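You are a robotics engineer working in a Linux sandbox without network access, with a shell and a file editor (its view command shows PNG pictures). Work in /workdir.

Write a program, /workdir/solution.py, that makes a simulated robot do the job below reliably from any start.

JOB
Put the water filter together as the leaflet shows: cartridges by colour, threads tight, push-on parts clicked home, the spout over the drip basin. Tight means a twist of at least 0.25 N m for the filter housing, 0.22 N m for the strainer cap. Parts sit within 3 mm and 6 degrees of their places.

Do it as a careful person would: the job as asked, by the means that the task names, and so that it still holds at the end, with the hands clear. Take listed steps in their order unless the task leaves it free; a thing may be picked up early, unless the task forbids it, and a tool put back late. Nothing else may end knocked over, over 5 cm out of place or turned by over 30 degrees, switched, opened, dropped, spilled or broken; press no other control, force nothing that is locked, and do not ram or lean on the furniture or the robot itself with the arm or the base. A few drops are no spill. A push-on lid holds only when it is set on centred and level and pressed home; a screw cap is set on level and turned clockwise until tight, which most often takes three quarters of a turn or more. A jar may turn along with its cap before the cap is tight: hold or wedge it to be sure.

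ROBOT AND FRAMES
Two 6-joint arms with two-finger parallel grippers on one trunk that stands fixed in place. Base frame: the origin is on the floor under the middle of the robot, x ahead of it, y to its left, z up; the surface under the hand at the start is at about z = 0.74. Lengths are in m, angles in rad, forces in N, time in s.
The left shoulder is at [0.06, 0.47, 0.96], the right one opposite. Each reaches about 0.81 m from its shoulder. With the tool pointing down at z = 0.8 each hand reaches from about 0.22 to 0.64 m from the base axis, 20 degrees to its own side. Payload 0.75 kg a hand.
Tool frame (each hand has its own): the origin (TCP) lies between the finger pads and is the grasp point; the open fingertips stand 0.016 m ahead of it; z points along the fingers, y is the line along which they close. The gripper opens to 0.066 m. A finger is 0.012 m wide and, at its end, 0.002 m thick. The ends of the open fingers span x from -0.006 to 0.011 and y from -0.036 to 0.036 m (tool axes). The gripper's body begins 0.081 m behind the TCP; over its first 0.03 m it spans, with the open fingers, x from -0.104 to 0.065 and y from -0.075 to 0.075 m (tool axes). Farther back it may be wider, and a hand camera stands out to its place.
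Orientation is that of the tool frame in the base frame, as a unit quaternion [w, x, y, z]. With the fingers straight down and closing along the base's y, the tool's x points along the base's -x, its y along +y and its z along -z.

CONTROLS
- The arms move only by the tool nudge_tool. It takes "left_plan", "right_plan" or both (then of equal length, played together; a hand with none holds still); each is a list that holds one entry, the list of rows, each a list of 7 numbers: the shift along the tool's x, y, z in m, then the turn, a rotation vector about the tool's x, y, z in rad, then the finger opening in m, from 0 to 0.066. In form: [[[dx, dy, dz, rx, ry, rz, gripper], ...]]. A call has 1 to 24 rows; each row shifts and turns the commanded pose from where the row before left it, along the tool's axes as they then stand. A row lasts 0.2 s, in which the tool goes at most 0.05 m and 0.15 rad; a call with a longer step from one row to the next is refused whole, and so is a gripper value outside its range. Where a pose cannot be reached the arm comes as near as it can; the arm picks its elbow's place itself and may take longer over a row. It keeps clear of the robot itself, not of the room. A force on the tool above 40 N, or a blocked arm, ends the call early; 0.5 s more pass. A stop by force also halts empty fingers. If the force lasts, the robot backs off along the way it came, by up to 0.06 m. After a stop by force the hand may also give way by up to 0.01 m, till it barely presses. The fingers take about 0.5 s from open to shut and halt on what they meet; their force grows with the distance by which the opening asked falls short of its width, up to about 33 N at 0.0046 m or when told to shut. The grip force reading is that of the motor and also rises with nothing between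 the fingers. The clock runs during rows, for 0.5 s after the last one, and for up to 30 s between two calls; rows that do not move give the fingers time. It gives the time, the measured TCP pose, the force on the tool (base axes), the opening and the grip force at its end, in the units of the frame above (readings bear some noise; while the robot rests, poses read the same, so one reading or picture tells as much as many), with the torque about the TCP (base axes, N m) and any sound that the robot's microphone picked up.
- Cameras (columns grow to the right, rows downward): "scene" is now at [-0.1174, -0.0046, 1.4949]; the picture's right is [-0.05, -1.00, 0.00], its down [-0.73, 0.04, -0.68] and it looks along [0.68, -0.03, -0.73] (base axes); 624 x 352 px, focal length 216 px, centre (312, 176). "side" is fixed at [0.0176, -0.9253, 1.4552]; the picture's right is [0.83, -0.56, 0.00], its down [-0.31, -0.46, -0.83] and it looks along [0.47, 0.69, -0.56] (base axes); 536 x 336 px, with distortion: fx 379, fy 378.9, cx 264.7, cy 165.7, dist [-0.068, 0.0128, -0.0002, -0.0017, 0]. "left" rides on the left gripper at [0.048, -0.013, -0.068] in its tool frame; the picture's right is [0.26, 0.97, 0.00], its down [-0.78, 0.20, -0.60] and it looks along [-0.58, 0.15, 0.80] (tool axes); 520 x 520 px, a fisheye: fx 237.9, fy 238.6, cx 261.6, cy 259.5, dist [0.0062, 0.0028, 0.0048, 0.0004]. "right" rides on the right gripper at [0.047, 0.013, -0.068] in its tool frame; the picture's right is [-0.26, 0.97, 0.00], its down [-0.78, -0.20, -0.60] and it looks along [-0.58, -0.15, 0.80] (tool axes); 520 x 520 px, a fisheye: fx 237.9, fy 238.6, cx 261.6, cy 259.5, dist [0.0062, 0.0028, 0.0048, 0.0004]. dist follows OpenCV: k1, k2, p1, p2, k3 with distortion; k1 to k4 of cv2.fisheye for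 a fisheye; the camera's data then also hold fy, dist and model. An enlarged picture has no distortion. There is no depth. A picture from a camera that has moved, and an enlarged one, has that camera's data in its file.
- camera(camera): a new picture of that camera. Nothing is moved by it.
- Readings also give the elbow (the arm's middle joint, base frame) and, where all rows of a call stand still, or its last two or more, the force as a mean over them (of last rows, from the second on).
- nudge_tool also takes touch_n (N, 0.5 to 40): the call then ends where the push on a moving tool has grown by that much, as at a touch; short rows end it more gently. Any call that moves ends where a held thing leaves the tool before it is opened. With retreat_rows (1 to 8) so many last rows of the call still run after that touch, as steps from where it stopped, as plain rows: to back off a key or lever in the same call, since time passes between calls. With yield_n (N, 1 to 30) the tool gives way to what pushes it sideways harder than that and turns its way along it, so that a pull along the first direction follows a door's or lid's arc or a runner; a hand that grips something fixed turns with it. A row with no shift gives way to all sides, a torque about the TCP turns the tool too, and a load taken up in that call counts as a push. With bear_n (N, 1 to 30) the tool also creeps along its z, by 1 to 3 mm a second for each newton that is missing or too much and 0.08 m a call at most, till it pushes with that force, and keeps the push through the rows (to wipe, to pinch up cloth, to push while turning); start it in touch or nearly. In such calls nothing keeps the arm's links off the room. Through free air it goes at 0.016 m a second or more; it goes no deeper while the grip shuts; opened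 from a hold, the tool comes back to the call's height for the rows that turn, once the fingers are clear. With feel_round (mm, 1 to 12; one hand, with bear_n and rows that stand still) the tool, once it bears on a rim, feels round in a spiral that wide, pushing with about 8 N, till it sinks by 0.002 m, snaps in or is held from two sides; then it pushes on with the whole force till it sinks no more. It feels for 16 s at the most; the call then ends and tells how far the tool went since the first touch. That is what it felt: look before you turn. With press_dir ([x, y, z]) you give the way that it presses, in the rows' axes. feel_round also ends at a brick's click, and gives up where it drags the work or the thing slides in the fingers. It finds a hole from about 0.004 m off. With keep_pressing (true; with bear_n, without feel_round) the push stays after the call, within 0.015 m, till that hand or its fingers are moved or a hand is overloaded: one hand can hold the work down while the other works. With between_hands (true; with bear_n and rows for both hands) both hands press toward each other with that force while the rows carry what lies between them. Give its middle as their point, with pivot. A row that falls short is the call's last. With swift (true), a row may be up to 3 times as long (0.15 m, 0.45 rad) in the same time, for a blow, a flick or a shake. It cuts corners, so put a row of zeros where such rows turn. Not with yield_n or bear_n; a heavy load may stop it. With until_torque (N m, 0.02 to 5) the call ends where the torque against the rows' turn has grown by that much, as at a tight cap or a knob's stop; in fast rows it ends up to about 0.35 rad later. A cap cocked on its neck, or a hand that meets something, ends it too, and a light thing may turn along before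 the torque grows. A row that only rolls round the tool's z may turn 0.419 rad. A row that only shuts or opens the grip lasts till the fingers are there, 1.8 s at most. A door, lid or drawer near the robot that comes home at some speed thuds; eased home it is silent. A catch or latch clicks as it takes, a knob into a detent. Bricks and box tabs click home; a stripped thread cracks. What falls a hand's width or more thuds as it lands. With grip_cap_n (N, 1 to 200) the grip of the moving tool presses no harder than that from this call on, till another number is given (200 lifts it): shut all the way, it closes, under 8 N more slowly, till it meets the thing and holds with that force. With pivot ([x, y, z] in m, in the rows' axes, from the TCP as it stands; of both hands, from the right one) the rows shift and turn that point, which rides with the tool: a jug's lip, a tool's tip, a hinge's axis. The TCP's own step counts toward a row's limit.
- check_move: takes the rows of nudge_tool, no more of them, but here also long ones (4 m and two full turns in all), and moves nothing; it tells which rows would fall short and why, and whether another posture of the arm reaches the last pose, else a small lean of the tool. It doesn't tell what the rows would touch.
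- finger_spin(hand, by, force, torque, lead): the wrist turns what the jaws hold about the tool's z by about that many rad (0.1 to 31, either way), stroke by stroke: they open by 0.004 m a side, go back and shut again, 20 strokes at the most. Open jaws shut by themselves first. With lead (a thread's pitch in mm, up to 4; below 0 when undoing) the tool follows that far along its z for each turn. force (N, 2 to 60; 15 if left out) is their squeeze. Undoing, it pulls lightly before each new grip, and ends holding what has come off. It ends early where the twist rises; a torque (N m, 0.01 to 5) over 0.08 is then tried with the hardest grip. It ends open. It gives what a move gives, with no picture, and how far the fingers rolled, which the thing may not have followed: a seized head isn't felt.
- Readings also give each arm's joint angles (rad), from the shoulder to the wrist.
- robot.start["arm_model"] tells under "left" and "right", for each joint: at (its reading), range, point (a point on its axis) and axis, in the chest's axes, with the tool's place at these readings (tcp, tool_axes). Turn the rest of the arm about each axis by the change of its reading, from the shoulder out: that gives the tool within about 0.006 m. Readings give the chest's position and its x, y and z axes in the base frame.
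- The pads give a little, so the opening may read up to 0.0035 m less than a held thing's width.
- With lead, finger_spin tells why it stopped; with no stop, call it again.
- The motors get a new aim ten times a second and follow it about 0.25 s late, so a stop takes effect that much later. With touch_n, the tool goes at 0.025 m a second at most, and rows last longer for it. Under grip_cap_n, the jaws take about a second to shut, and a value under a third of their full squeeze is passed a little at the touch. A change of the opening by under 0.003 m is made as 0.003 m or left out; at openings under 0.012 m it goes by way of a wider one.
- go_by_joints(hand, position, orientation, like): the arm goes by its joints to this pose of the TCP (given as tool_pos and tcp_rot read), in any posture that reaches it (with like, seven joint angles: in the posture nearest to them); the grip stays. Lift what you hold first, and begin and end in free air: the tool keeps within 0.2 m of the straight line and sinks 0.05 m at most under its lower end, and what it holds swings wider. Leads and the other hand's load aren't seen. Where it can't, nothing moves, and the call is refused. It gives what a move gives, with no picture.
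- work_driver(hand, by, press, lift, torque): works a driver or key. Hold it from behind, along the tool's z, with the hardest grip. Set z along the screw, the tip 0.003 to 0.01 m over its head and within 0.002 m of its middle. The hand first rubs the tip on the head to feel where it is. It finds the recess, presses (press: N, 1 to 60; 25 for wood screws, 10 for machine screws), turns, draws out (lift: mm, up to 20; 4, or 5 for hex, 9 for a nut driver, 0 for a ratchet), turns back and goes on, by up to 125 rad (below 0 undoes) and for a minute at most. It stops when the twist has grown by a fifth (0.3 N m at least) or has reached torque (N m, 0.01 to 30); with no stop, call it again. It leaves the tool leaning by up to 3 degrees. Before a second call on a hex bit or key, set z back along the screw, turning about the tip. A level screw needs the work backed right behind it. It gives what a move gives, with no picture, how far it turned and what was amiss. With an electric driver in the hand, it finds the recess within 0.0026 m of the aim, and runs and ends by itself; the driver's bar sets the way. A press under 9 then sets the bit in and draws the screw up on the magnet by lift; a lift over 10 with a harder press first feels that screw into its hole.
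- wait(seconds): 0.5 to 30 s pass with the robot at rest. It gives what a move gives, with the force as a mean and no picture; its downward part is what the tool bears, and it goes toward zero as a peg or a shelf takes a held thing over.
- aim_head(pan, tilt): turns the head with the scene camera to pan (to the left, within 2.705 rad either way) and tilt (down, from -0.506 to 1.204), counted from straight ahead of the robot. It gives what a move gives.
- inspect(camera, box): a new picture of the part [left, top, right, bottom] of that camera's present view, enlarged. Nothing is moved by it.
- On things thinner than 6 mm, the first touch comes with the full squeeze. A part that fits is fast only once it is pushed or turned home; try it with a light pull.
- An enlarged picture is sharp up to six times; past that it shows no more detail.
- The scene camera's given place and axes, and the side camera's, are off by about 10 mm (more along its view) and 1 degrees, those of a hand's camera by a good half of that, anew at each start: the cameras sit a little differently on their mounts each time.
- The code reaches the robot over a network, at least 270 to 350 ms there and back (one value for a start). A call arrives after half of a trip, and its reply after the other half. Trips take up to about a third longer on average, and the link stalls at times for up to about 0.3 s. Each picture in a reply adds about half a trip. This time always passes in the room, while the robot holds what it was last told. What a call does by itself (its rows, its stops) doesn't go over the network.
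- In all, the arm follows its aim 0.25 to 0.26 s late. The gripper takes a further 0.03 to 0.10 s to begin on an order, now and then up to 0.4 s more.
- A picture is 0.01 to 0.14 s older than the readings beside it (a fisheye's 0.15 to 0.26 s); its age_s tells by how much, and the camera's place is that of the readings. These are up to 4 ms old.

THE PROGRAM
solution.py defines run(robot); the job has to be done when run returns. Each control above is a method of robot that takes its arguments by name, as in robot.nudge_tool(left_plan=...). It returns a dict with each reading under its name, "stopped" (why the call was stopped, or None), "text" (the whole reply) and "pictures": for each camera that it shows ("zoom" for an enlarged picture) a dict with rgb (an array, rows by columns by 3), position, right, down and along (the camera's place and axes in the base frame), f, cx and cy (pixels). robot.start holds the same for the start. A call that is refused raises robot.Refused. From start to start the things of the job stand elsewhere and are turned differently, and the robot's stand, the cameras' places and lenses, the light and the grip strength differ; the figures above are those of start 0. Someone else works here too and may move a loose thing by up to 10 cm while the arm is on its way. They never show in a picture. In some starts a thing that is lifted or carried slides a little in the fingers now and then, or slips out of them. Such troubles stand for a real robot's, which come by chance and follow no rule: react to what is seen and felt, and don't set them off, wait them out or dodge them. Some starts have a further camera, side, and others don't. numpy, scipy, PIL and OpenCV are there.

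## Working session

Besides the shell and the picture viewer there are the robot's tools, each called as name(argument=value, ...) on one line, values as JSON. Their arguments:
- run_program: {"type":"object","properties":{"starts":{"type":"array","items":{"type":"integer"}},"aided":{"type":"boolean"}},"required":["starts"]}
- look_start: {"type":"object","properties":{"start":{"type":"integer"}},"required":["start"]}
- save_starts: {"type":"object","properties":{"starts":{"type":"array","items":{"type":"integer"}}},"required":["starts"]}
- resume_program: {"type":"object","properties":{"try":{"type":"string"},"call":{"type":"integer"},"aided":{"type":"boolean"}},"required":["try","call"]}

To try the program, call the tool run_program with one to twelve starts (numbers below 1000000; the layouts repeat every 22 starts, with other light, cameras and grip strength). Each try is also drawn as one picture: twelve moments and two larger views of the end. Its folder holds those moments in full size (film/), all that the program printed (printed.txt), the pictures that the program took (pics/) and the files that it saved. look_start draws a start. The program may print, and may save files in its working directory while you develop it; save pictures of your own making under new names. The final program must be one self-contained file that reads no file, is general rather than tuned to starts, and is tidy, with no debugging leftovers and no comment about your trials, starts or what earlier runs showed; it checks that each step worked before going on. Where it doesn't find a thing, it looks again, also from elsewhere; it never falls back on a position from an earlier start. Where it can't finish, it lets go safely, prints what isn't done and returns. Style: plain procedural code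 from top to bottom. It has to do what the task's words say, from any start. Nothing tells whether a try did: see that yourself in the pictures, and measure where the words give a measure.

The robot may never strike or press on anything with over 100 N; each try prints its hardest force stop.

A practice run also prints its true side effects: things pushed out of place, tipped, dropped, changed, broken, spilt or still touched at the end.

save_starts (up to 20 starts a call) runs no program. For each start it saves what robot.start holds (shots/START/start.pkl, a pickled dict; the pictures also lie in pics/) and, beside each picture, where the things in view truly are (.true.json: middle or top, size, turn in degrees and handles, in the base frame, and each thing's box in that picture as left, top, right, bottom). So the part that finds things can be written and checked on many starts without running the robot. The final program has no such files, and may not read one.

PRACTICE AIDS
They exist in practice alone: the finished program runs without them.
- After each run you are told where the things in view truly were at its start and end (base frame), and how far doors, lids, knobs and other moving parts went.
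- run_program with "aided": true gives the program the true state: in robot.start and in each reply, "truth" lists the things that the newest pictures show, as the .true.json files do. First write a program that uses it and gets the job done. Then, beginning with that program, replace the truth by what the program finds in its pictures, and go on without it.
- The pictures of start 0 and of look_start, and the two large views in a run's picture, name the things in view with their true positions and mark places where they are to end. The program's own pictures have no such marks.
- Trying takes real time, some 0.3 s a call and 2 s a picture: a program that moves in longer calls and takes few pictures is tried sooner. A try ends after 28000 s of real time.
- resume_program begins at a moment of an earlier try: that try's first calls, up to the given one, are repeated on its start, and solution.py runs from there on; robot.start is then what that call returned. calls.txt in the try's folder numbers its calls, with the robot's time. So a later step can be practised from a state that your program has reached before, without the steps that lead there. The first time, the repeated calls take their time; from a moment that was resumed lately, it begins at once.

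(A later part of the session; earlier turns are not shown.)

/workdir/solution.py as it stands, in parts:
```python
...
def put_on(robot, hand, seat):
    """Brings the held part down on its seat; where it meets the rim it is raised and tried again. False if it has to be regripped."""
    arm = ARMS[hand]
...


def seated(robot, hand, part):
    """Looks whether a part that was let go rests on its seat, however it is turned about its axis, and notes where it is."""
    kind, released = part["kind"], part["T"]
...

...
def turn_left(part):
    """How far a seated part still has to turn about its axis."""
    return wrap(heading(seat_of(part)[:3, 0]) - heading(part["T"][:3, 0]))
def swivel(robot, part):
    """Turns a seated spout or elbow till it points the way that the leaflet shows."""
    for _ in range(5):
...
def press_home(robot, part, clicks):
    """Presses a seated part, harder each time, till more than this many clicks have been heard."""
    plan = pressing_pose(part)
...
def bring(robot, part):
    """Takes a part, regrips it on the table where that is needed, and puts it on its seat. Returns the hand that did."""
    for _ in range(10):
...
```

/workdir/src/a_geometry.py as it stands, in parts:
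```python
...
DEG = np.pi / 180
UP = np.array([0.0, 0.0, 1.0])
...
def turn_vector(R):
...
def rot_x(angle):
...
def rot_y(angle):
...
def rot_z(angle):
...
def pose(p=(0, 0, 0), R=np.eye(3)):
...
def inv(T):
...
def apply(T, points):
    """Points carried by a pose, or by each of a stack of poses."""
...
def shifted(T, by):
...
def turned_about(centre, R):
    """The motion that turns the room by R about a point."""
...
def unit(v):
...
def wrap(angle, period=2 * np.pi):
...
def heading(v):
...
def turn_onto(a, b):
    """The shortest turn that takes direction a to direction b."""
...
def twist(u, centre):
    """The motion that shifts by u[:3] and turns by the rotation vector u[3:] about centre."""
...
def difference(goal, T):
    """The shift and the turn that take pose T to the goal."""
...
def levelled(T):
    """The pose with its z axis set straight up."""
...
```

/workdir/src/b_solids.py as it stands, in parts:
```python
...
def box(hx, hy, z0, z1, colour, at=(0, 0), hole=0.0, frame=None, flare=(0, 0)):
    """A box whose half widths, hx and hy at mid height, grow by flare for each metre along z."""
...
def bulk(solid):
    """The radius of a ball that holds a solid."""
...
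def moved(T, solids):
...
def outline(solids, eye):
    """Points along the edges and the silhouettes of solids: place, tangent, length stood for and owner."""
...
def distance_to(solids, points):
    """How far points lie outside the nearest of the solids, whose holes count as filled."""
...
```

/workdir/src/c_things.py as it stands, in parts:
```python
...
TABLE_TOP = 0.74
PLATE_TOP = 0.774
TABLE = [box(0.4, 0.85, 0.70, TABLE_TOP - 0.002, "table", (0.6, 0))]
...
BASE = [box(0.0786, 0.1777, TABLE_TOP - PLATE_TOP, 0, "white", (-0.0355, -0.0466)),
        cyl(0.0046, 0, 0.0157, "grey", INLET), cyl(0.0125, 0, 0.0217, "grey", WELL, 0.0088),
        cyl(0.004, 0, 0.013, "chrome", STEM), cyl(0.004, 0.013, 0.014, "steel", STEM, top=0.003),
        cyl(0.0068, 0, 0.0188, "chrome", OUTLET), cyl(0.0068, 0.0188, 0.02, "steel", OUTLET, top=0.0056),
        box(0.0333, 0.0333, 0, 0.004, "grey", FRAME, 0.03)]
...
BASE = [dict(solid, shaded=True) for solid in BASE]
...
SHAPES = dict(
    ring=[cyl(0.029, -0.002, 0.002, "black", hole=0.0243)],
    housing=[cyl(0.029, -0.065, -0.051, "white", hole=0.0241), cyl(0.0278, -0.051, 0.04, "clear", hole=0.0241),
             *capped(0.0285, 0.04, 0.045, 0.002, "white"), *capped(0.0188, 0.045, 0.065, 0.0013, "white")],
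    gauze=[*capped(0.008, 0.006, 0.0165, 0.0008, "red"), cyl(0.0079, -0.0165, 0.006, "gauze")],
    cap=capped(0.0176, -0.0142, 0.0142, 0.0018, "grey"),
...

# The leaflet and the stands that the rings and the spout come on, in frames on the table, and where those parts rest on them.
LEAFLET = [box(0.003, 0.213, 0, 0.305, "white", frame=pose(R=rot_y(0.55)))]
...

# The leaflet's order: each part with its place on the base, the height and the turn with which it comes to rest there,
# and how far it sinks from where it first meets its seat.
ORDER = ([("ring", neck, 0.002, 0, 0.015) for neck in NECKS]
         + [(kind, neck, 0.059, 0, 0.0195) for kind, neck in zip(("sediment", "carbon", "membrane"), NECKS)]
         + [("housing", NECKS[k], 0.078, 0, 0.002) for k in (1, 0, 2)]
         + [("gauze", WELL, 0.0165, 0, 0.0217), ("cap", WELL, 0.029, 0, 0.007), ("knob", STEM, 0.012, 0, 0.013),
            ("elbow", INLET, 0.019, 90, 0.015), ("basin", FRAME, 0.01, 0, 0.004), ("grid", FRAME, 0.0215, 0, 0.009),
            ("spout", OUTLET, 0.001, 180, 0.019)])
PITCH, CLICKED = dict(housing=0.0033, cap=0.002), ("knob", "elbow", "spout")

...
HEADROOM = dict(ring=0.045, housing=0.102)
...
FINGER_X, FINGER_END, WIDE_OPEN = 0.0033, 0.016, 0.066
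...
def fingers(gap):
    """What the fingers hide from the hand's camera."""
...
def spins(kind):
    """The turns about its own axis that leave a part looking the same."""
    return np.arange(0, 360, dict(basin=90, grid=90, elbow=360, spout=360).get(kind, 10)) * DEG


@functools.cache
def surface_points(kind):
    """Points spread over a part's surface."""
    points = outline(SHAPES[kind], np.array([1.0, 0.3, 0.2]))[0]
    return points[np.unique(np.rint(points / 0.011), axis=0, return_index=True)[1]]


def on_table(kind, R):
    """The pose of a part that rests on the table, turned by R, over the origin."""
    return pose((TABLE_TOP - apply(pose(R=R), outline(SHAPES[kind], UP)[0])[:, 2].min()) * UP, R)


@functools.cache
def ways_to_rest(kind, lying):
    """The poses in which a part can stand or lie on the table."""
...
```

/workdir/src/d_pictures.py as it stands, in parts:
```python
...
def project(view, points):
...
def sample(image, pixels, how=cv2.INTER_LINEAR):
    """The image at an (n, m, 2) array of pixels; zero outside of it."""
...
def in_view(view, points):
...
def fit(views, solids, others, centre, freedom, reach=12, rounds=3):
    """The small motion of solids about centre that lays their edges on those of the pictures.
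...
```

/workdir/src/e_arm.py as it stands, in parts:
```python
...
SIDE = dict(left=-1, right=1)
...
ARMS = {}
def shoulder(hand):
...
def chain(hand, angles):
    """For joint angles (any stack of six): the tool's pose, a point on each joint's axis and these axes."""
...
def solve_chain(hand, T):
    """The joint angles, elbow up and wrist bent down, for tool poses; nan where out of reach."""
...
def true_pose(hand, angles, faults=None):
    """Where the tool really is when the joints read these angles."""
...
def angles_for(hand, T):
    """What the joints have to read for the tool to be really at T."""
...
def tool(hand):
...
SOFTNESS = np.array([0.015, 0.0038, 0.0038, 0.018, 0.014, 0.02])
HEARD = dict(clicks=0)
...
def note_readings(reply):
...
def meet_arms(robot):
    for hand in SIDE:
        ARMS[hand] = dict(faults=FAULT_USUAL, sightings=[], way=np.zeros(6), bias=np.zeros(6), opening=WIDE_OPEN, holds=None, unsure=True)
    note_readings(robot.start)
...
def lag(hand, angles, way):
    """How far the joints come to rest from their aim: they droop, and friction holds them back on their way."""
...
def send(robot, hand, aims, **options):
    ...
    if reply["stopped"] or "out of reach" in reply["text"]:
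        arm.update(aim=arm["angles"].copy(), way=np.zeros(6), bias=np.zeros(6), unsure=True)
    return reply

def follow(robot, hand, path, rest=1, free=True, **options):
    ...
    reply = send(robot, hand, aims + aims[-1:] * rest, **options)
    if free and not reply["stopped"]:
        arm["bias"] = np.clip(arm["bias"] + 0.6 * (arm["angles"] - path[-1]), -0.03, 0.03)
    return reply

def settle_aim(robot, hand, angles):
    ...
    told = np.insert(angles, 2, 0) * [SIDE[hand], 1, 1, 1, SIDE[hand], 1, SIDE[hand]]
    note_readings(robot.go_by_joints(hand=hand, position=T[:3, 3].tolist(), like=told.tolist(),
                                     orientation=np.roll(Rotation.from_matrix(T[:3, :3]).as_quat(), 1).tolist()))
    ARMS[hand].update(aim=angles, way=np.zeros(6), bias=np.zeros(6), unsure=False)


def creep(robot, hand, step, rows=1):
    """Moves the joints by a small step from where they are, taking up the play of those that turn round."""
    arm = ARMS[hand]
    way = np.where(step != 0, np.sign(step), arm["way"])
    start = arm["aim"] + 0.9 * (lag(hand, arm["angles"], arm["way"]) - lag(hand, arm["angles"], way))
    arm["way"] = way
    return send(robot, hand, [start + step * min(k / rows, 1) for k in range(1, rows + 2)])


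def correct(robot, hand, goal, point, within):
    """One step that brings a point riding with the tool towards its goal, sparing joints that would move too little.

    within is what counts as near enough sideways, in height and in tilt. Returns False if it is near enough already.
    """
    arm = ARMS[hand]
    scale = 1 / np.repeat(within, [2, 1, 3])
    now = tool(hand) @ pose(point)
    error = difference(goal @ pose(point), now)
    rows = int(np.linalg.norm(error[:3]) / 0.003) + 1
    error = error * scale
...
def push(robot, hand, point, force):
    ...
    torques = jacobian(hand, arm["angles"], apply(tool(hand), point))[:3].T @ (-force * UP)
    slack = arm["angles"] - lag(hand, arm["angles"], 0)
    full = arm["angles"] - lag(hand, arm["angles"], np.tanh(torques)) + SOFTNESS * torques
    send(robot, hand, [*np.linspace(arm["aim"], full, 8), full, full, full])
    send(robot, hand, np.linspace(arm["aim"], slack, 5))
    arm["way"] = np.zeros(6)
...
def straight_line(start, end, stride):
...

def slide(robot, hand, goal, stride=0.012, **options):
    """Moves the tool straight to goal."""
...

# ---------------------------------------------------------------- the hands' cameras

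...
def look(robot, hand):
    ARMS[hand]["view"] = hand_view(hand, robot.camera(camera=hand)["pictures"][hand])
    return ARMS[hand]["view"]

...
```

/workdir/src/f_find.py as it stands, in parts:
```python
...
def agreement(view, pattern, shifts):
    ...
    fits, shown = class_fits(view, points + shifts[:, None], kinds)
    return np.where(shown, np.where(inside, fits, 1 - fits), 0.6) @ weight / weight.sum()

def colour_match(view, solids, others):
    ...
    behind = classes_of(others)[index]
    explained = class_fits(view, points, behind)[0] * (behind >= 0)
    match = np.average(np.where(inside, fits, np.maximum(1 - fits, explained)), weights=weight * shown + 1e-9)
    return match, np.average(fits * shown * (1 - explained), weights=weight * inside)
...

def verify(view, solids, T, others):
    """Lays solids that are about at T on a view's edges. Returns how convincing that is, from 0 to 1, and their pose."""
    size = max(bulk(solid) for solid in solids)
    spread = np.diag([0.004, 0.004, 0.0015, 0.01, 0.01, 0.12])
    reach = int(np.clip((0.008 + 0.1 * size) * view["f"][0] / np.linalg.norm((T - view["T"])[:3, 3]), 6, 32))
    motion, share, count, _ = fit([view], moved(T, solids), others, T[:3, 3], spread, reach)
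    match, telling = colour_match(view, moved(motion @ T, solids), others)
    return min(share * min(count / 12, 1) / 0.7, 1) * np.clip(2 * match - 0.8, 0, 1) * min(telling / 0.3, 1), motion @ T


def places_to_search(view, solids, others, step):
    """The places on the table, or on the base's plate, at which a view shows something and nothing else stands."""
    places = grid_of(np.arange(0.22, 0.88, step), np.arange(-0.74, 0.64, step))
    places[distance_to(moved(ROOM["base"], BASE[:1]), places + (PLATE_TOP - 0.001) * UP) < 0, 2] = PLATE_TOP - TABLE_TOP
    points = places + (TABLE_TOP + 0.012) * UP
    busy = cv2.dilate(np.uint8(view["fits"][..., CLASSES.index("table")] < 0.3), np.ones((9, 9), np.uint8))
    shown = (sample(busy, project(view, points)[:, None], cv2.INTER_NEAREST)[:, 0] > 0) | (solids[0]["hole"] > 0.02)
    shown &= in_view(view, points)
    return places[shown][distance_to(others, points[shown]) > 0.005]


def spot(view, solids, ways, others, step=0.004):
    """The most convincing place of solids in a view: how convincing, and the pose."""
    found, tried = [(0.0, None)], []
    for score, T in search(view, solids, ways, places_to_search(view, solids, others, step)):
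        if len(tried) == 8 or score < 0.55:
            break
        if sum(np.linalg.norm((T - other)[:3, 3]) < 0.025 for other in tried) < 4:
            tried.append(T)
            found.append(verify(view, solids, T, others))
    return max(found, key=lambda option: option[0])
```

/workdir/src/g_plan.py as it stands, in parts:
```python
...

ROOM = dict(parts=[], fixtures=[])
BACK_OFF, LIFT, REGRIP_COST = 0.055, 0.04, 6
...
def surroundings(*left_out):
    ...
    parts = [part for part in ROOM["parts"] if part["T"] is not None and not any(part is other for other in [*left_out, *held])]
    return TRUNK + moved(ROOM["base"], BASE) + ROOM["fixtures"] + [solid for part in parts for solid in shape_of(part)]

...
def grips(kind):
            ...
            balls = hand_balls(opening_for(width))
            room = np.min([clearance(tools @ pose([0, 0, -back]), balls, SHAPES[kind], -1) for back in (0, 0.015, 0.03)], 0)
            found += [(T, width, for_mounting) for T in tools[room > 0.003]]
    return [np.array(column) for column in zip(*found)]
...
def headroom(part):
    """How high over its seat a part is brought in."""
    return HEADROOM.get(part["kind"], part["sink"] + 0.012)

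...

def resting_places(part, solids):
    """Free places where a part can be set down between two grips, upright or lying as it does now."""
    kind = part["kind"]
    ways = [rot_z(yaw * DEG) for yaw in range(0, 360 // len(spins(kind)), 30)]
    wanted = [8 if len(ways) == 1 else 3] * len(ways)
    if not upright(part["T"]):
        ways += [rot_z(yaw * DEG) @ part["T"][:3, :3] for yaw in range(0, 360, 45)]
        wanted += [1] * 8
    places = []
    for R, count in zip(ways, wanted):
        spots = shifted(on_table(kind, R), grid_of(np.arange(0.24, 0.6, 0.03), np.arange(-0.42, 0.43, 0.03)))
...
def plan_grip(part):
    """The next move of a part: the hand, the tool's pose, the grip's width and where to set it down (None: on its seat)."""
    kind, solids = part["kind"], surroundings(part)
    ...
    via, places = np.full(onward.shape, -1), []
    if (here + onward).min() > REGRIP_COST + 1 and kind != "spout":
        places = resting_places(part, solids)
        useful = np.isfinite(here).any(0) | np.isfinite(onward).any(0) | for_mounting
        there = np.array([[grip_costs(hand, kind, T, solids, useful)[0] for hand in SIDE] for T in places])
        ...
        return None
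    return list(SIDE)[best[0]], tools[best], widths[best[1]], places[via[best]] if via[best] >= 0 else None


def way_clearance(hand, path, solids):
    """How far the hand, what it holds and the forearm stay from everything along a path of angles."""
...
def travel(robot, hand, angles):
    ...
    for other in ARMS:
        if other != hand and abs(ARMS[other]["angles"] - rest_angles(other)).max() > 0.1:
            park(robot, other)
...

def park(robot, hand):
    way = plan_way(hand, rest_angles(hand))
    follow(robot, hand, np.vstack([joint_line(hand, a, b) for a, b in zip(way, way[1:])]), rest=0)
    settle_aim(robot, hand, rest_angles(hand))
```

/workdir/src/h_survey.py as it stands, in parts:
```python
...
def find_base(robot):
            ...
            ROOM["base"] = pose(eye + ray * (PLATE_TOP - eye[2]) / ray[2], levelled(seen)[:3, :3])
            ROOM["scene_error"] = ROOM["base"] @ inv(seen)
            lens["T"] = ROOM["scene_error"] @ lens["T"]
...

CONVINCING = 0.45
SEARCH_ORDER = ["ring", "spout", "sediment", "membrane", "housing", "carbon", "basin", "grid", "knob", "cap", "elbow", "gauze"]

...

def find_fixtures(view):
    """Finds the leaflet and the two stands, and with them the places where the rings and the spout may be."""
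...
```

```bash
cd /workdir; python3 - <<'E'
# ---- things
p='src/c_things.py'; s=open(p).read()
a=s.index('# The leaflet and the stands'); b=s.index("# The leaflet's order")
s=s[:a]+'''# The leaflet, the stands that the rings and the spout come on, and where those parts rest on their stands.
FIXTURES = ("leaflet", "board", "block")
SHAPES["leaflet"] = [box(0.003, 0.213, 0, 0.305, "white", frame=pose(R=rot_y(0.55)))]
SHAPES["board"] = [box(0.0416, 0.117, 0, 0.005, "wood")] + [box(0.036, 0.006, 0.005, 0.017, "wood", (0, y)) for y in (-0.078, 0, 0.078)]
SHAPES["block"] = [box(0.069, 0.036, 0, 0.0146, "wood")]
STAND = dict(ring="board", spout="block")
ON_STAND = dict(ring=[pose([0, y, 0.019]) for y in (0.078, 0, -0.078)],
                spout=[pose(R=rot_z(yaw)) @ pose([-0.0333, 0, 0.0152], rot_y(0.046)) for yaw in (0, np.pi)])

'''+s[b:]
s=s.replace('''PITCH, CLICKED = dict(housing=0.0033, cap=0.002), ("knob", "elbow", "spout")''','''CLICKED = ("knob", "elbow", "spout")

# The threads: their pitch, how far the part sinks till it is tight, and the twist to turn it to, well over the least that counts.
THREADS = dict(housing=(0.0033, 0.009, 0.36), cap=(0.002, 0.006, 0.32))''')
s=s.replace('''dict(basin=90, grid=90, elbow=360, spout=360).get(kind, 10)''','''dict(basin=90, grid=90, elbow=360, spout=360, board=180, block=180).get(kind, 10)''')
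a=s.index('@functools.cache\ndef ways_to_rest')
s=s[:a]+'''@functools.cache
def ways_to_rest(kind, lying):
    """The poses in which a thing can stand or lie on the table."""
    if kind == "leaflet":
        return [on_table(kind, rot_z(yaw * DEG)) for yaw in range(-30, 31, 5) if not lying]
    if not lying:
        tilts = [] if kind == "spout" else [np.eye(3)]
    elif kind in ("elbow", "spout"):
        tilts = [rot_x(side * (96 if kind == "elbow" else 93) * DEG) for side in (1, -1)]
    else:
        tilts = [] if kind in ("ring", "basin", "grid", *FIXTURES) else [rot_y(90 * DEG)]
    yaws = np.arange(0, 360 if lying else 360 // len(spins(kind)), dict(spout=7.5, board=6, block=10).get(kind, 15)) * DEG
    return [on_table(kind, rot_z(yaw) @ R) for R in tilts for yaw in yaws]
'''
open(p,'w').write(s)

# ---- arm
p='src/e_arm.py'; s=open(p).read()
s=s.replace(", opening=WIDE_OPEN, holds=None, unsure=True)",", opening=WIDE_OPEN, holds=None)")
s=s.replace('''        arm.update(aim=arm["angles"].copy(), way=np.zeros(6), bias=np.zeros(6), unsure=True)
    return reply''','''        settle_aim(robot, hand, arm["angles"] - lag(hand, arm["angles"], 0))
    return reply''')
s=s.replace('''    if free and not reply["stopped"]:
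        arm["bias"] = np.clip(arm["bias"] + 0.6 * (arm["angles"] - path[-1]), -0.03, 0.03)
    return reply''','''    if free and not reply["stopped"] and abs(arm["angles"] - path[-1]).max() < 0.04:
        arm["bias"] = np.clip(arm["bias"] + 0.6 * (arm["angles"] - path[-1]), -0.03, 0.03)
    return reply''')
a=s.index('    note_readings(robot.go_by_joints('); b=s.index('def creep')
s=s[:a]+'''    try:
        note_readings(robot.go_by_joints(hand=hand, position=T[:3, 3].tolist(), like=told.tolist(),
                                         orientation=np.roll(Rotation.from_matrix(T[:3, :3]).as_quat(), 1).tolist()))
        ARMS[hand].update(aim=angles, way=np.zeros(6), bias=np.zeros(6))
    except robot.Refused:
        ARMS[hand].update(aim=ARMS[hand]["angles"], way=np.zeros(6), bias=-lag(hand, ARMS[hand]["angles"], 0))


def ease(robot, hand):
    """Takes the push off whatever the hand bears on, so that it doesn't spring when it comes free."""
    arm = ARMS[hand]
    send(robot, hand, [arm["angles"] - lag(hand, arm["angles"], 0.5 * arm["way"]) - arm["bias"]] * 2)


def glide(robot, hand, shift):
    """Shifts the commanded pose without turning it, which the arm follows most exactly."""
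    rows = int(np.linalg.norm(shift) / 0.003) + 1
    shares = np.minimum(np.arange(1, rows + 2) / rows, 1)[:, None]
    aims = solve_chain(hand, shifted(chain(hand, ARMS[hand]["aim"])[0], shares * shift))
    if not np.isnan(aims).any():
        send(robot, hand, aims)


'''+s[b:]
s=s.replace('''    slack = arm["angles"] - lag(hand, arm["angles"], 0)
    full = arm["angles"] - lag(hand, arm["angles"], np.tanh(torques)) + SOFTNESS * torques
    send(robot, hand, [*np.linspace(arm["aim"], full, 8), full, full, full])
    send(robot, hand, np.linspace(arm["aim"], slack, 5))''','''    full = arm["angles"] - lag(hand, arm["angles"], np.tanh(torques)) - arm["bias"] + SOFTNESS * torques
    send(robot, hand, [*np.linspace(arm["aim"], full, 8), full, full, full])
    send(robot, hand, np.linspace(arm["aim"], arm["angles"] - lag(hand, arm["angles"], 0) - arm["bias"], 5))''')
a=s.index('def slide'); b=s.index("# ---------------------------------------------------------------- the hands' cameras")
s=s[:a]+'''def slide(robot, hand, *goals, stride=0.012):
    """Moves the tool straight to each of the goals. Where something holds it back it eases off, and the result is False."""
    path = np.vstack([angles_for(hand, straight_line(a, b, stride)) for a, b in zip((tool(hand), *goals), goals)])
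    path = path[~np.isnan(path).any(1)]
    if not len(path) or follow(robot, hand, path)["stopped"]:
        return False
    if np.linalg.norm((tool(hand) - true_pose(hand, path[-1]))[:3, 3]) > 0.012:
        ARMS[hand]["bias"] = np.zeros(6)
        ease(robot, hand)
        return False
    return True


'''+s[b:]
s=s.replace('''    ARMS[hand]["view"] = hand_view(hand, robot.camera(camera=hand)["pictures"][hand])
    return ARMS[hand]["view"]''','''    return hand_view(hand, robot.camera(camera=hand)["pictures"][hand])''')
open(p,'w').write(s)

# ---- find
p='src/f_find.py'; s=open(p).read()
s=s.replace('''    return np.where(shown, np.where(inside, fits, 1 - fits), 0.6) @ weight / weight.sum()''','''    return np.where(shown, np.where(inside, fits, 1 - fits), np.where(inside, 0.4, 0.8)) @ weight / weight.sum()''')
s=s.replace('''    explained = class_fits(view, points, behind)[0] * (behind >= 0)
    match = np.average(np.where(inside, fits, np.maximum(1 - fits, explained)), weights=weight * shown + 1e-9)''','''    explained = class_fits(view, points, behind)[0] * (behind >= 0)
    match = np.average(np.where(inside, fits, np.maximum(1 - fits, explained)), weights=weight * shown * (inside | (behind >= 0)) + 1e-9)''')
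a=s.index('def verify')
s=s[:a]+'''def verify(view, solids, T, others):
    """Lays solids that are about at T on a view's edges. Returns how convincing that is, from 0 to 1, and their pose."""
    size = max(bulk(solid) for solid in solids)
    tilt, plain = (0.03, 0.55) if solids[0]["colour"] == "chrome" else (0.01, 0.75)
    reach = int(np.clip((0.008 + 0.1 * size) * view["f"][0] / np.linalg.norm((T - view["T"])[:3, 3]), 6, 32))
    motion, share, count, _ = fit([view], moved(T, solids), others, T[:3, 3], np.diag([0.004, 0.004, 0.0015, tilt, tilt, 0.12]), reach)
    match, telling = colour_match(view, moved(motion @ T, solids), others)
    return min(share / plain, 1.1) * min(count / 12, 1) * np.clip(2 * match - 0.8, 0, 1.1) * min(telling / 0.3, 1), motion @ T


def unexplained(view, known):
    """A view with those pixels left out of use that show known solids."""
    usable = view["usable"].copy()
    for solid, kind in zip(known, classes_of(known)):
        points = outline([solid], view["T"][:3, 3])[0]
        points = points[in_view(view, points)]
        if len(points) > 8 and solid["colour"] not in ("table", "wood"):
            hull = cv2.convexHull(np.int32(project(view, points)))
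            x, y, width, height = cv2.boundingRect(hull)
            window = np.s_[y:y + height, x:x + width]
            covered = cv2.fillConvexPoly(np.zeros_like(usable[window]), hull - [x, y], 1) > 0
            usable[window][covered & ((kind < 0) | (view["fits"][window][..., kind] > 0.3))] = 0
    return dict(view, usable=usable)


def spot(view, solids, ways, places, others):
    """Where solids most convincingly are, of some poses at some places: how convincing it is, and their pose."""
    found, tried = [(0.0, None)], []
    for score, T in search(unexplained(view, others), solids, ways, places):
        if len(tried) == 8 or score < 0.55:
            break
        if sum(np.linalg.norm((T - other)[:3, 3]) < 0.025 for other in tried) < 4:
            tried.append(T)
            found.append(verify(view, solids, T, others))
    return max(found, key=lambda option: option[0])
'''
open(p,'w').write(s)

# ---- plan
p='src/g_plan.py'; s=open(p).read()
s=s.replace('ROOM = dict(parts=[], fixtures=[])','ROOM = dict(parts=[])')
s=s.replace(' + ROOM["fixtures"] + ',' + ')
s=s.replace('''for back in (0, 0.015, 0.03)], 0)
            found += [(T, width, for_mounting) for T in tools[room > 0.003]]''','''for back in (0, 0.015, 0.03, BACK_OFF)], 0)
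            body = np.min([clearance(tools @ pose([0, 0, -back]), balls[20:], SHAPES[kind], -1) for back in (0, 0.03, BACK_OFF)], 0)
            found += [(T, width, for_mounting) for T in tools[(room > 0.003) & (body > (0.012 if kind == "spout" else 0))]]''')
s=s.replace('''def park(robot, hand):
    way''','''def park(robot, hand):
    if abs(ARMS[hand]["angles"] - rest_angles(hand)).max() < 0.1:
        return
    way''')
s=s.replace('''        if other != hand and abs(ARMS[other]["angles"] - rest_angles(other)).max() > 0.1:''','''        if other != hand:''')
s=s.replace('''    """The next move of a part: the hand, the tool's pose, the grip's width and where to set it down (None: on its seat)."""''','''    """The next move of a part: the hand, the tool's pose, the grip's width, where to set it down (None: on its seat), the cost."""''')
s=s.replace('''    return list(SIDE)[best[0]], tools[best], widths[best[1]], places[via[best]] if via[best] >= 0 else None''','''    return list(SIDE)[best[0]], tools[best], widths[best[1]], places[via[best]] if via[best] >= 0 else None, (here + onward)[best]''')
s=s.replace('''    ways = [rot_z(yaw * DEG) for yaw in range(0, 360 // len(spins(kind)), 30)]
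    wanted = [8 if len(ways) == 1 else 3] * len(ways)
    if not upright(part["T"]):
        ways += [rot_z(yaw * DEG) @ part["T"][:3, :3] for yaw in range(0, 360, 45)]
        wanted += [1] * 8
''','''    ways = [rot_z(yaw * DEG) for yaw in range(0, 360 // len(spins(kind)), 30) if kind != "spout"]
    wanted = [8 if len(ways) == 1 else 3] * len(ways)
    if not upright(part["T"]) or kind == "spout":
        ways += [T[:3, :3] for T in ways_to_rest(kind, True)[::6 if kind == "spout" else 3]]
        wanted += [1] * (len(ways) - len(wanted))
''').replace('upright or lying as it does now."""','upright or, if it lies now, lying."""')
s=s.replace('''    if (here + onward).min() > REGRIP_COST + 1 and kind != "spout":''','''    if (here + onward).min() > (100 if kind == "spout" else REGRIP_COST + 1):''')
open(p,'w').write(s)

# ---- survey
p='src/h_survey.py'; s=open(p).read()
s=s.replace('''            ROOM["scene_error"] = ROOM["base"] @ inv(seen)''','''            ROOM["home"], ROOM["scene_error"] = ROOM["base"], ROOM["base"] @ inv(seen)''')
s=s.replace('''CONVINCING = 0.45
SEARCH_ORDER = ["ring", ''','''PLAIN, CONVINCING = 0.75, 0.45
SEARCH_ORDER = [*FIXTURES, "ring", ''')
a=s.index('def find_fixtures')
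s=s[:a]+'''def places_to_search(view, part, others, within):
    """The free places on the table or the base's plate, within a distance of where a part last was, at which a view shows something."""
    step = dict(ring=0.0025, leaflet=0.01).get(part["kind"], 0.004)
    places = grid_of(np.arange(0.22, 0.88, step), np.arange(-0.74, 0.64, step))
    places = places[np.linalg.norm(places[:, :2] - part["last"][:2, 3], axis=1) < within]
    places[distance_to(moved(ROOM["base"], BASE[:1]), places + (PLATE_TOP - 0.001) * UP) < 0, 2] = PLATE_TOP - TABLE_TOP
    points = places + (TABLE_TOP + 0.012) * UP
    busy = cv2.dilate(np.uint8(view["fits"][..., CLASSES.index("table")] < 0.3), np.ones((9, 9), np.uint8))
    shown = in_view(view, points) & ((sample(busy, project(view, points)[:, None], cv2.INTER_NEAREST)[:, 0] > 0) | (part["kind"] == "ring"))
    places, points = places[shown], points[shown]
    misses = sum(np.linalg.norm(places[:, :2] - T[:2, 3], axis=1) < 0.015 for T in part["missed"])
    return places[(distance_to(others, points) > 0.005) & (misses < 2)]


def stand_of(kind):
    return next((part for part in ROOM["parts"] if part["kind"] == STAND.get(kind) and part["T"] is not None), None)


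def find_part(view, part, others, within=2.0):
    """Looks for a part in a view: where it last was, on its stand, then all round. Returns how convincing that is, and the pose."""
    kind, last, stand = part["kind"], part["last"], stand_of(part["kind"])
    solids, taken = SHAPES[kind], np.array([other["T"][:3, 3] for other in ROOM["parts"] if other["kind"] == kind and other["T"] is not None])
    likely = [last] * (last[2, 3] > 0) + ([] if stand is None else [stand["T"] @ T for T in ON_STAND[kind]])
    likely = [T for T in likely if np.linalg.norm((T - last)[:2, 3]) < within
              and not any(np.linalg.norm(T[:3, 3] - p) < 0.03 for p in taken)
              and sum(np.linalg.norm((T - missed)[:2, 3]) < 0.015 for missed in part["missed"]) < 2]
    found = [(0.0, None)] + [verify(view, solids, T, others) for T in likely]
    near = np.arange(-0.024, 0.025, 0.003)
    if last[2, 3] > 0 and not part["missed"] and max(score for score, _ in found) < PLAIN:
        found.append(spot(view, solids, [shifted(last, -last[:3, 3] * [1, 1, 0])], grid_of(last[0, 3] + near, last[1, 3] + near), others))
    for lying in (True, False) if kind in ("housing", "elbow") else (False, True):
        if max(score for score, _ in found) < (CONVINCING if kind == "spout" else PLAIN):
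            found.append(spot(view, solids, ways_to_rest(kind, lying), places_to_search(view, part, others, within), others))
    return max(found, key=lambda option: option[0])


def find_parts(view, parts, hidden=()):
    """Looks for these parts, the plainest first, and once more for those that the others may have been hiding."""
    for needed in (PLAIN, CONVINCING):
        for part in sorted(parts, key=lambda part: SEARCH_ORDER.index(part["kind"])):
            if part["T"] is None:
                score, T = find_part(view, part, TABLE + surroundings() + list(hidden))
                if score > (CONVINCING if part["kind"] in (*FIXTURES, "spout") else needed):
                    part.update(T=T, last=T, level=True)


def shift_base(T):
    """Notes that the base, with all that is on it, has slid to about T."""
    level = pose([*T[:2, 3], PLATE_TOP], rot_z(heading(T[:3, 0])))
    for part in ROOM["parts"]:
        if part["on"]:
            part["T"] = level @ inv(ROOM["base"]) @ part["T"]
    ROOM["base"] = level


def seek_base(view, others, within):
    """Looks for the base, with what is on it, round where it was. Returns its pose, None if the view doesn't show it."""
    load = [solid for part in ROOM["parts"] if part["on"] for solid in moved(inv(ROOM["base"]), shape_of(part))]
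    ticks = np.arange(-within, within, 0.005)
    ways = [pose(PLATE_TOP * UP, rot_z(yaw * DEG) @ ROOM["base"][:3, :3]) for yaw in range(-15, 16, 3)]
    score, T = spot(view, BASE + load, ways, grid_of(*ROOM["base"][:2, 3, None] + ticks), others)
    return T if score > CONVINCING else None


def survey(robot):
    """Looks over the table for all loose things. One that is hidden now is taken to be where it was."""
    view = view_table(robot)
    base = seek_base(view, TABLE, 0.13)
    if base is not None and np.linalg.norm((base - ROOM["base"])[:3, 3]) > 0.004:
        shift_base(base)
    loose = [part for part in ROOM["parts"] if not part["on"]]
    before = [part["T"] for part in loose]
    for part, T in zip(loose, before):
        if T is not None and verify(view, SHAPES[part["kind"]], T, TABLE + surroundings(part))[0] < CONVINCING:
            part.update(T=None, last=T)
    find_parts(view, loose)
    for part, T in zip(loose, before):
        if part["T"] is None:
            part["T"] = T


def find_again(robot, part):
    """Looks for a part that is not where it was: with the head's camera, then with the hands' from over the table."""
    survey(robot)
    spots = [(x, y) for x in (0.42, 0.62) for y in (-0.45, -0.15, 0.15, 0.42)] + [(0.76, y) for y in (-0.4, -0.1, 0.15, 0.4)]
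    for x, y in sorted(spots, key=lambda at: np.linalg.norm(part["last"][:2, 3] - at)):
        if part["T"] is not None:
            break
        hand = "left" if y > 0 else "right"
        azimuth = heading([x, y, 0] - shoulder(hand))
        ARMS[hand]["opening"] = WIDE_OPEN
        travel(robot, hand, within_reach(hand, pose([x, y, 1.02] - 0.13 * rot_z(azimuth)[:, 0], leaning(azimuth, 0))))
        view = classify(balanced(look(robot, hand)))
        find_parts(view, [part], moved(view["tool"], fingers(WIDE_OPEN)))
    return part["T"] is not None
'''
open(p,'w').write(s)
E
cat > src/i_handling.py <<'E'
# ---------------------------------------------------------------- seeing what the hand works on


def hidden_by(hand, view, *left_out):
    """All that a hand's picture shows besides some parts: the table, the other things and the fingers."""
    return TABLE + surroundings(*left_out) + moved(view["tool"], fingers(ARMS[hand]["gap"]))


def fit_part(views, kind, T, others, spread, reach):
    motion, share, count, _ = fit(views, moved(T, SHAPES[kind]), others, T[:3, 3], np.diag(spread), reach)
    return motion @ T, share * min(count / 30, 1)


def look_at(robot, hand, kind, T):
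    """An enlarged picture of a part at T, or of its lower end if it is tall."""
    points = apply(T, surface_points(kind))
    return look_closely(robot, hand, points[points[:, 2] < points[:, 2].min() + 0.09])


def locate(robot, hand, part):
    """Finds exactly where a part rests, from where the hand is. False if it is not about where it was expected."""
    kind, expected, stand = part["kind"], part["T"], stand_of(part["kind"])
    view = classify(balanced(look(robot, hand)))
    if stand is not None and np.linalg.norm((stand["T"] - expected)[:3, 3]) < 0.1:
        load = [other for other in ROOM["parts"] if other["kind"] == kind and other["T"] is not None
                and np.linalg.norm((stand["T"] - other["T"])[:3, 3]) < 0.1]
        score, T = find_part(view, dict(stand, last=stand["T"], kind=stand["kind"]), hidden_by(hand, view, stand, *load), 0.13, stand)
        if score > CONVINCING:
            for thing in (*load, stand):
                thing["T"] = T @ inv(stand["T"]) @ thing["T"]
    part["last"] = part["T"]
    others = hidden_by(hand, view, part)
    score, T = find_part(view, part, others, 0.13, part)
    if not part["level"]:
        score, T = max((score, T), verify(view, SHAPES[kind], part["T"], others, 0.06), key=lambda option: option[0])
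    if score < CONVINCING:
        part.update(T=None, missed=part["missed"] + [expected])
        return False
    tilt = 0.03 if kind == "spout" or not part["level"] else 0.01
    part["T"] = fit_part([view, look_at(robot, hand, kind, T)], kind, T, others, [0.002, 0.002, 0.001, tilt, tilt, 0.05], 12)[0]
    part["missed"] = []
    closest = min(np.linalg.norm(turn_vector(part["T"][:3, :3] @ rot_z(spin) @ expected[:3, :3].T)) for spin in spins(kind))
    return np.linalg.norm((part["T"] - expected)[:3, 3]) < 0.02 and closest < 15 * DEG


def see_grip(hand, views):
    """Finds how the held part lies in the fingers: about as it was taken unless the pictures show that it has slid."""
    arm = ARMS[hand]
    at = views[0]["tool"]
    solids, others = moved(at @ arm["grip"], SHAPES[arm["holds"]["kind"]]), hidden_by(hand, views[0])
    in_tool = np.kron(np.eye(2), at[:3, :3].T)
    fits = [fit(views, solids, others, apply(at, [FINGER_X, 0, 0.008]), np.diag(spread) @ in_tool, reach) for spread, reach in
            (([0.001, 0.0005, 0.001, 0.003, 0.01, 0.008], 10), ([0.004, 0.0007, 0.004, 0.03, 0.12, 0.05], 32))]
    motion, share, _, _ = fits[int(fits[1][1] > 1.1 * fits[0][1] + 0.02)]
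    if share > 0.3:
        arm["grip"] = inv(at) @ motion @ at @ arm["grip"]
    return share > 0.3


def see_base(hand, views):
    """The base's pose as this hand sees it from where it is, None if it doesn't. Notes where the base has slid to."""
    arm, at = ARMS[hand], views[0]["tool"]
    around = TABLE + moved(at, fingers(arm["gap"]))
    around += [solid for part in ROOM["parts"] if part["T"] is not None and not part["on"]
               for solid in moved(held_pose(hand) if part is arm["holds"] else part["T"], SHAPES[part["kind"]])]
    load = [solid for part in ROOM["parts"] if part["on"] for solid in moved(inv(ROOM["base"]), shape_of(part))]
    best = (0.4, None)
    for within in (0, 0.03, 0.13):
        start = seek_base(classify(balanced(views[0])), around, within) if within else ROOM["base"]
        if start is not None:
            freedom = np.diag([0.003, 0.003, 0.002, 0.006, 0.006, 0.012])
            motion, share, count, _ = fit(views, moved(start, BASE), around + moved(start, load), at[:3, 3], freedom, 16)
            best = max(best, (share * min(count / 40, 1), motion @ start), key=lambda option: option[0])
        if best[0] > 0.55:
            break
    if best[1] is not None:
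        shift_base(best[1])
    return best[1]


def as_if_exact(views, base):
    """The views with their cameras moved so that the base, which they show at this pose, lies where it is noted."""
    return [dict(view, T=ROOM["base"] @ inv(base) @ view["T"], tool=ROOM["base"] @ inv(base) @ view["tool"]) for view in views]


# ---------------------------------------------------------------- taking parts and setting them down

SQUEEZE, RING_SQUEEZE = dict(ring=8, gauze=12), 2


def held_pose(hand):
    return tool(hand) @ ARMS[hand]["grip"]


def above_table(at):
    """The tool's pose, raised if its fingertips would touch the table."""
    corners = apply(at, [(FINGER_X + x, y, FINGER_END) for x in (-0.006, 0.006) for y in (-0.03, 0.03)])
    return shifted(at, max(TABLE_TOP + 0.0003 - corners[:, 2].min(), 0) * UP)


def approach(robot, hand, at, width):
    """Brings the open fingers from their backed-off pose round a part."""
    ARMS[hand]["opening"] = opening_for(width)
    slide(robot, hand, at @ pose([0, 0, -0.035]))
    slide(robot, hand, at, stride=0.008)
    trim(robot, hand, at, np.array([0, 0, 0.01]))


def back_off(robot, hand):
    slide(robot, hand, tool(hand) @ pose([0, 0, -BACK_OFF]))


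def still_held(hand):
    """Whether the fingers stand as far apart as the part is wide. A part that is gone counts as lost."""
    arm = ARMS[hand]
    if arm["holds"] is not None and arm["gap"] < (0.004 if arm["holds"]["kind"] == "ring" else max(0.4 * arm["width"], 0.004)):
        arm["holds"].update(T=None, last=held_pose(hand))
        arm.update(holds=None, opening=WIDE_OPEN)
    return arm["holds"] is not None


def take(robot, hand, part, at, width):
    """Grips a part with the tool at a pose, corrected by a look from near by, and lifts it."""
    arm = ARMS[hand]
    grip, expected = inv(at) @ part["T"], part["T"]
    arm["opening"] = WIDE_OPEN
    travel(robot, hand, angles_for(hand, at @ pose([0, 0, -BACK_OFF])))
    if not locate(robot, hand, part):
        return False
    if len(spins(part["kind"])) > 4:
        part["T"] = pose(part["T"][:3, 3], turn_onto(expected[:3, 2], part["T"][:3, 2]) @ expected[:3, :3])
    else:
        part["T"] = min(part["T"] @ pose(R=rot_z(spins(part["kind"]))), key=lambda T: np.linalg.norm(difference(T, expected)[3:]))
    at = above_table(part["T"] @ inv(grip))
    if np.isinf(strain(angles_for(hand, at))):
        return False
    approach(robot, hand, at, width)
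    set_opening(robot, hand, 0, grip_cap_n=SQUEEZE.get(part["kind"], 200))
    missed = difference(inv(tool(hand)) @ at, np.eye(4)) * [1, 0, 1, 0, 1, 0]
    arm.update(holds=part, grip=twist(missed, np.zeros(3)) @ inv(at) @ part["T"], width=width)
    slide(robot, hand, shifted(tool(hand), lift_for(part) * UP), stride=0.008)
    return still_held(hand)


def let_go(robot, hand):
    """Opens the fingers and backs off the way they came."""
    arm = ARMS[hand]
    ease(robot, hand)
    arm["holds"]["T"] = held_pose(hand)
    set_opening(robot, hand, opening_for(arm["width"]), grip_cap_n=200)
    arm["holds"] = None
    back_off(robot, hand)


def best_pose(hand, places, rise):
    """Of some places, each with a cost, the pose for the held part that suits the arm best; None if none will do."""
    arm = ARMS[hand]
    if not places:
        return None
    poses = np.concatenate([T @ pose(R=rot_z(spins(arm["holds"]["kind"]))) for T, _ in places])
    cost = tool_costs(hand, poses @ inv(arm["grip"]), arm["width"], surroundings(), rise)
    cost = cost + np.repeat([extra for _, extra in places], len(poses) // len(places))
    return poses[cost.argmin()] if np.isfinite(cost.min()) else None


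def carry(robot, hand, places, rise):
    """Carries the held part to over the best of some places. Returns its pose there, None if that can't be done."""
    T = best_pose(hand, places, rise)
    if T is not None:
        travel(robot, hand, angles_for(hand, shifted(T, rise * UP) @ inv(ARMS[hand]["grip"])))
    return T if still_held(hand) else None


def height_over(hand, T):
    return (held_pose(hand) - T)[2, 3]


def put_down(robot, hand, place=None):
    """Sets the held part down on the table: at this place or, if it has slid so that this won't do, at any free one."""
    arm = ARMS[hand]
    part, T = arm["holds"], None
    for _ in range(3):
        T = None if place is None else carry(robot, hand, [(place, 0)], LIFT)
        for lying in (False, True):
            if T is None and still_held(hand):
                T = carry(robot, hand, [(free, 0) for free in resting_places(part["kind"], lying, surroundings())], LIFT)
        before, place = arm["grip"], T
        if T is None or part["kind"] == "ring" or not see_grip(hand, [look(robot, hand)]):
            break
        if np.linalg.norm(difference(arm["grip"], before)[3:]) < 5 * DEG:
            break
    if not still_held(hand):
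        return
    if T is None:
        T = shifted(held_pose(hand), (TABLE_TOP - apply(held_pose(hand), surface_points(part["kind"]))[:, 2].min()) * UP)
    slide(robot, hand, shifted(T, 0.008 * UP) @ inv(arm["grip"]), stride=0.008)
    glide(robot, hand, -(height_over(hand, T) + 0.003) * UP)
    if still_held(hand):
        let_go(robot, hand)
        part.update(T=shifted(T, (part["T"] - T)[:3, 3] * [1, 1, 0]), level=True)
E
cat > src/j_mounting.py <<'E'
# ---------------------------------------------------------------- putting a held part on its seat

# The joints have play, so a part comes to its seat from one side only: down, in towards the shoulder and across.
RUN_UP, HOVER, STEP_DOWN = np.array([0.0035, 0.004]), 0.018, 0.002
TRIAL_OFFSETS = 0.0008 * np.array([(0, 0), (1, 0), (-1, 0), (0, 0), (0, 1), (0, -1), (2, 0), (-2, 0), (1, 1), (-1, -1), (1, -1), (-1, 1),
                                   (0, 0), (3, 0), (-3, 0), (0, 2), (0, -2), (2, 1), (-2, -1), (2, -1), (-2, 1)])
PRESS_FORCES = (20, 28, 33, 33)


def level_axes(hand, T):
    """The level directions at T in towards a hand's shoulder and across."""
    inward = unit((shoulder(hand) - T[:3, 3]) * [1, 1, 0])
    return np.array([inward, np.cross(UP, inward)])


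def foot_of(kind):
    return surface_points(kind)[:, 2].min() * UP


def still_to_go(hand, T):
    """How far the foot of the held part is from its place at T: inwards, across and down."""
    foot = foot_of(ARMS[hand]["holds"]["kind"])
    return np.vstack([level_axes(hand, T), -UP]) @ (apply(T, foot) - apply(held_pose(hand), foot))


def see_seat(hand, views, seat):
    """Where the hand sees a seat, given in the base's frame. The grid's goes by the basin, which has play in its frame."""
    base = see_base(hand, views)
    if base is None or ARMS[hand]["holds"]["kind"] != "grid":
        return None if base is None else base @ seat
    basin = next(part for part in ROOM["parts"] if part["kind"] == "basin")
    views = as_if_exact(views, base)
    others = hidden_by(hand, views[0], basin) + moved(views[0]["tool"] @ ARMS[hand]["grip"], SHAPES["grid"])
    T, share = fit_part(views, "basin", basin["T"], others, [0.001, 0.001, 0.0003, 0.002, 0.002, 0.02], 12)
    if share > 0.4:
        basin["T"] = pose([*T[:2, 3], basin["T"][2, 3]], levelled(T)[:3, :3])
    yaw = wrap(heading(basin["T"][:3, 0]) - heading((ROOM["base"] @ seat)[:3, 0]), np.pi / 2)
    return base @ pose([*(inv(ROOM["base"]) @ basin["T"])[:2, 3], seat[2, 3]], rot_z(yaw) @ seat[:3, :3])


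def line_up(robot, hand, seat, seen, height):
    """Holds the part this high over its seat, ready for the run-up, going by pictures that show both.

    Returns the seat as the hand sees it, or None if the part is gone or has slid so that it can't be put on.
    """
    arm = ARMS[hand]
    kind = arm["holds"]["kind"]
    for _ in range(4):
        ready = shifted(seen, height * UP - RUN_UP @ level_axes(hand, seen)) @ inv(arm["grip"])
        slide(robot, hand, shifted(ready, 0.012 * UP - RUN_UP @ level_axes(hand, seen)), ready, stride=0.005)
        if not still_held(hand):
            return None
        views = [look(robot, hand), look_at(robot, hand, kind, held_pose(hand))]
        see_grip(hand, views)
        seen = see_seat(hand, views, seat)
        if seen is None or np.isinf(tool_costs(hand, seen[None] @ inv(arm["grip"]), arm["width"], surroundings(), height, -0.003)[0]):
            return None
        to_go, askew = still_to_go(hand, seen) - [*RUN_UP, height], difference(seen, held_pose(hand))[3:] / DEG
        if abs(to_go[:2]).max() < 0.0028 and abs(to_go[2]) < 0.006 and np.hypot(*askew[:2]) < 1.5 and (
                abs(askew[2]) < 0.7 or len(spins(kind)) != 4):
            break
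    return seen


def lower(robot, hand, T):
    """Lowers the held part towards T till it is stopped, in short steps to the rim of its seat. Returns how high it stays."""
    rim = ARMS[hand]["holds"]["sink"]
    to_go = still_to_go(hand, T)
    asked = to_go[2]
    while to_go[2] > max(rim - 0.005, -0.003) and to_go[2] - asked < 0.0035:
        sideways = np.clip(0.7 * to_go[:2], 0, [0.0009, 0.0013]) * (to_go[:2] > 0.00015) * (to_go[2] > rim + 0.001)
        glide(robot, hand, sideways @ level_axes(hand, T) - STEP_DOWN * UP)
        asked = (max(asked, to_go[2] - 0.001) if to_go[2] > rim + 0.003 else asked) - STEP_DOWN
        if not still_held(hand):
            return np.inf
        to_go = still_to_go(hand, T)
    if to_go[2] - asked < 0.0035 and asked > -0.0025:
        glide(robot, hand, -(asked + 0.003) * UP)
    return still_to_go(hand, T)[2] if still_held(hand) else np.inf


def put_on(robot, hand, seen):
    """Brings the held part down on its seat; where it meets the rim it is raised and tried again. False if it has to be regripped."""
    arm = ARMS[hand]
    part, seat = arm["holds"], inv(ROOM["base"]) @ seen
    hover = part["sink"] + HOVER
    if part["kind"] == "ring":
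        set_opening(robot, hand, 0, grip_cap_n=RING_SQUEEZE)
    if part["kind"] in HEADROOM:
        seen = line_up(robot, hand, seat, seen, headroom(part))
        if seen is None:
            return False
        slide(robot, hand, shifted(seen, (headroom(part) - 0.003) * UP) @ inv(arm["grip"]), stride=0.004)
        slide(robot, hand, shifted(seen, (hover + 0.012) * UP) @ inv(arm["grip"]), stride=0.006)
    for offset in TRIAL_OFFSETS:
        seen = line_up(robot, hand, seat, seen, hover)
        if seen is None:
            return False
        height = lower(robot, hand, shifted(seen, offset @ level_axes(hand, seen)))
        if 0.003 < height < part["sink"] - 0.006 and part["kind"] != "ring":
            push(robot, hand, apply(arm["grip"], np.zeros(3)), 12)
            height = min(height_over(hand, seen), 0.002)
        if not still_held(hand):
            return False
        if height < (0.006 if part["kind"] == "ring" else 0.003):
            let_go(robot, hand)
            return True
        slide(robot, hand, shifted(tool(hand), (part["sink"] + 0.008 - height) * UP), stride=0.004)
    return False


def seated(robot, hand, part, sunk=0.0):
    """Looks whether a part that was let go rests on its seat, however it is turned about its axis, and notes where it is."""
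    kind, released = part["kind"], inv(ROOM["base"]) @ part["T"]
    part.update(T=ROOM["base"] @ pose(part["seat"][:3, 3] - sunk * UP, levelled(released)[:3, :3]), on=True)
    views = [look(robot, hand), look_at(robot, hand, kind, part["T"])]
    base = see_base(hand, views)
    views = views if base is None else as_if_exact(views, base)
    others, released = hidden_by(hand, views[0], part), ROOM["base"] @ released
    lean = 0.03 if part["sink"] > 0.01 and kind != "ring" else 0.003
    home, share = fit_part(views, kind, part["T"], others, [0.0007, 0.0007, 0.001, lean, lean, 0.1], 12)
    loose, other = max([fit_part(views, kind, T, others, [0.004, 0.004, 0.004, 0.12, 0.12, 0.1], 32) for T in (part["T"], released)],
                       key=lambda result: result[1])
    off = apply(loose, foot_of(kind)) - apply(part["T"], foot_of(kind))
    astray = np.hypot(*off[:2]) > 0.003 or off[2] > np.clip(0.4 * part["sink"], 0.0018, 0.003) or np.arccos(loose[2, 2]) > 3 * DEG + 2 * lean
    if share > 0.3 and not (astray and other > 1.15 * share + 0.02):
        part.update(T=home, level=True)
        return True
    part.update(T=loose if other > 0.4 else None, last=loose, level=False, on=False)
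    return False


# ---------------------------------------------------------------- turning and pressing parts home

STROKE_STEP = 8 * DEG


def widest_swing(part, angle):
    """The hand, the grip's width and the tool's poses in the base's frame for the longest swing, of up to angle, about a part's axis."""
    tools, widths, for_mounting = grips(part["kind"])
    solids, best = surroundings(part), (0, None)
    round_part = len(spins(part["kind"])) > 4
    steps = int(abs(angle) / STROKE_STEP - 0.01) + 1
    turns = np.arange(steps + 1 + 45 * round_part) * angle / steps
    for hand, width in itertools.product(SIDE, np.unique(widths[for_mounting])):
        swings = levelled(part["T"]) @ pose(R=rot_z(turns)) @ tools[for_mounting & (widths == width)][:, None]
        cost = tool_costs(hand, swings.reshape(-1, 4, 4), width, solids, 0.01).reshape(swings.shape[:2])
        fine = (np.maximum(cost[:, 1:], cost[:, :-1]) < 8) & (abs(np.diff(angles_for(hand, swings), axis=1)).max(2) < 0.45)
        for first in range(len(turns) - steps):
            lengths = np.cumprod(fine[:, first:first + steps], 1).sum(1)
            for k in np.flatnonzero(lengths):
                worth = lengths[k] / (1 + 0.1 * cost[k, first:first + lengths[k] + 1].mean())
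                if worth > best[0]:
                    best = (worth, (hand, width, inv(ROOM["base"]) @ swings[k, first:first + lengths[k] + 1]))
    return best[1]


def base_from_here(robot, hand):
    base = see_base(hand, [look(robot, hand)])
    return ROOM["base"] if base is None else base


def reach_for(robot, hand, at):
    """Goes to where a tool pose, given in the base's frame, is backed off. Returns the base as the hand sees it there."""
    ARMS[hand]["opening"] = WIDE_OPEN
    travel(robot, hand, angles_for(hand, ROOM["base"] @ at @ pose([0, 0, -BACK_OFF])))
    return base_from_here(robot, hand)


def stroke(robot, hand, axis, steps, twist_wanted):
    """Turns the gripped part clockwise about an upright axis, till the twist stops it. Returns how far, and whether it did.

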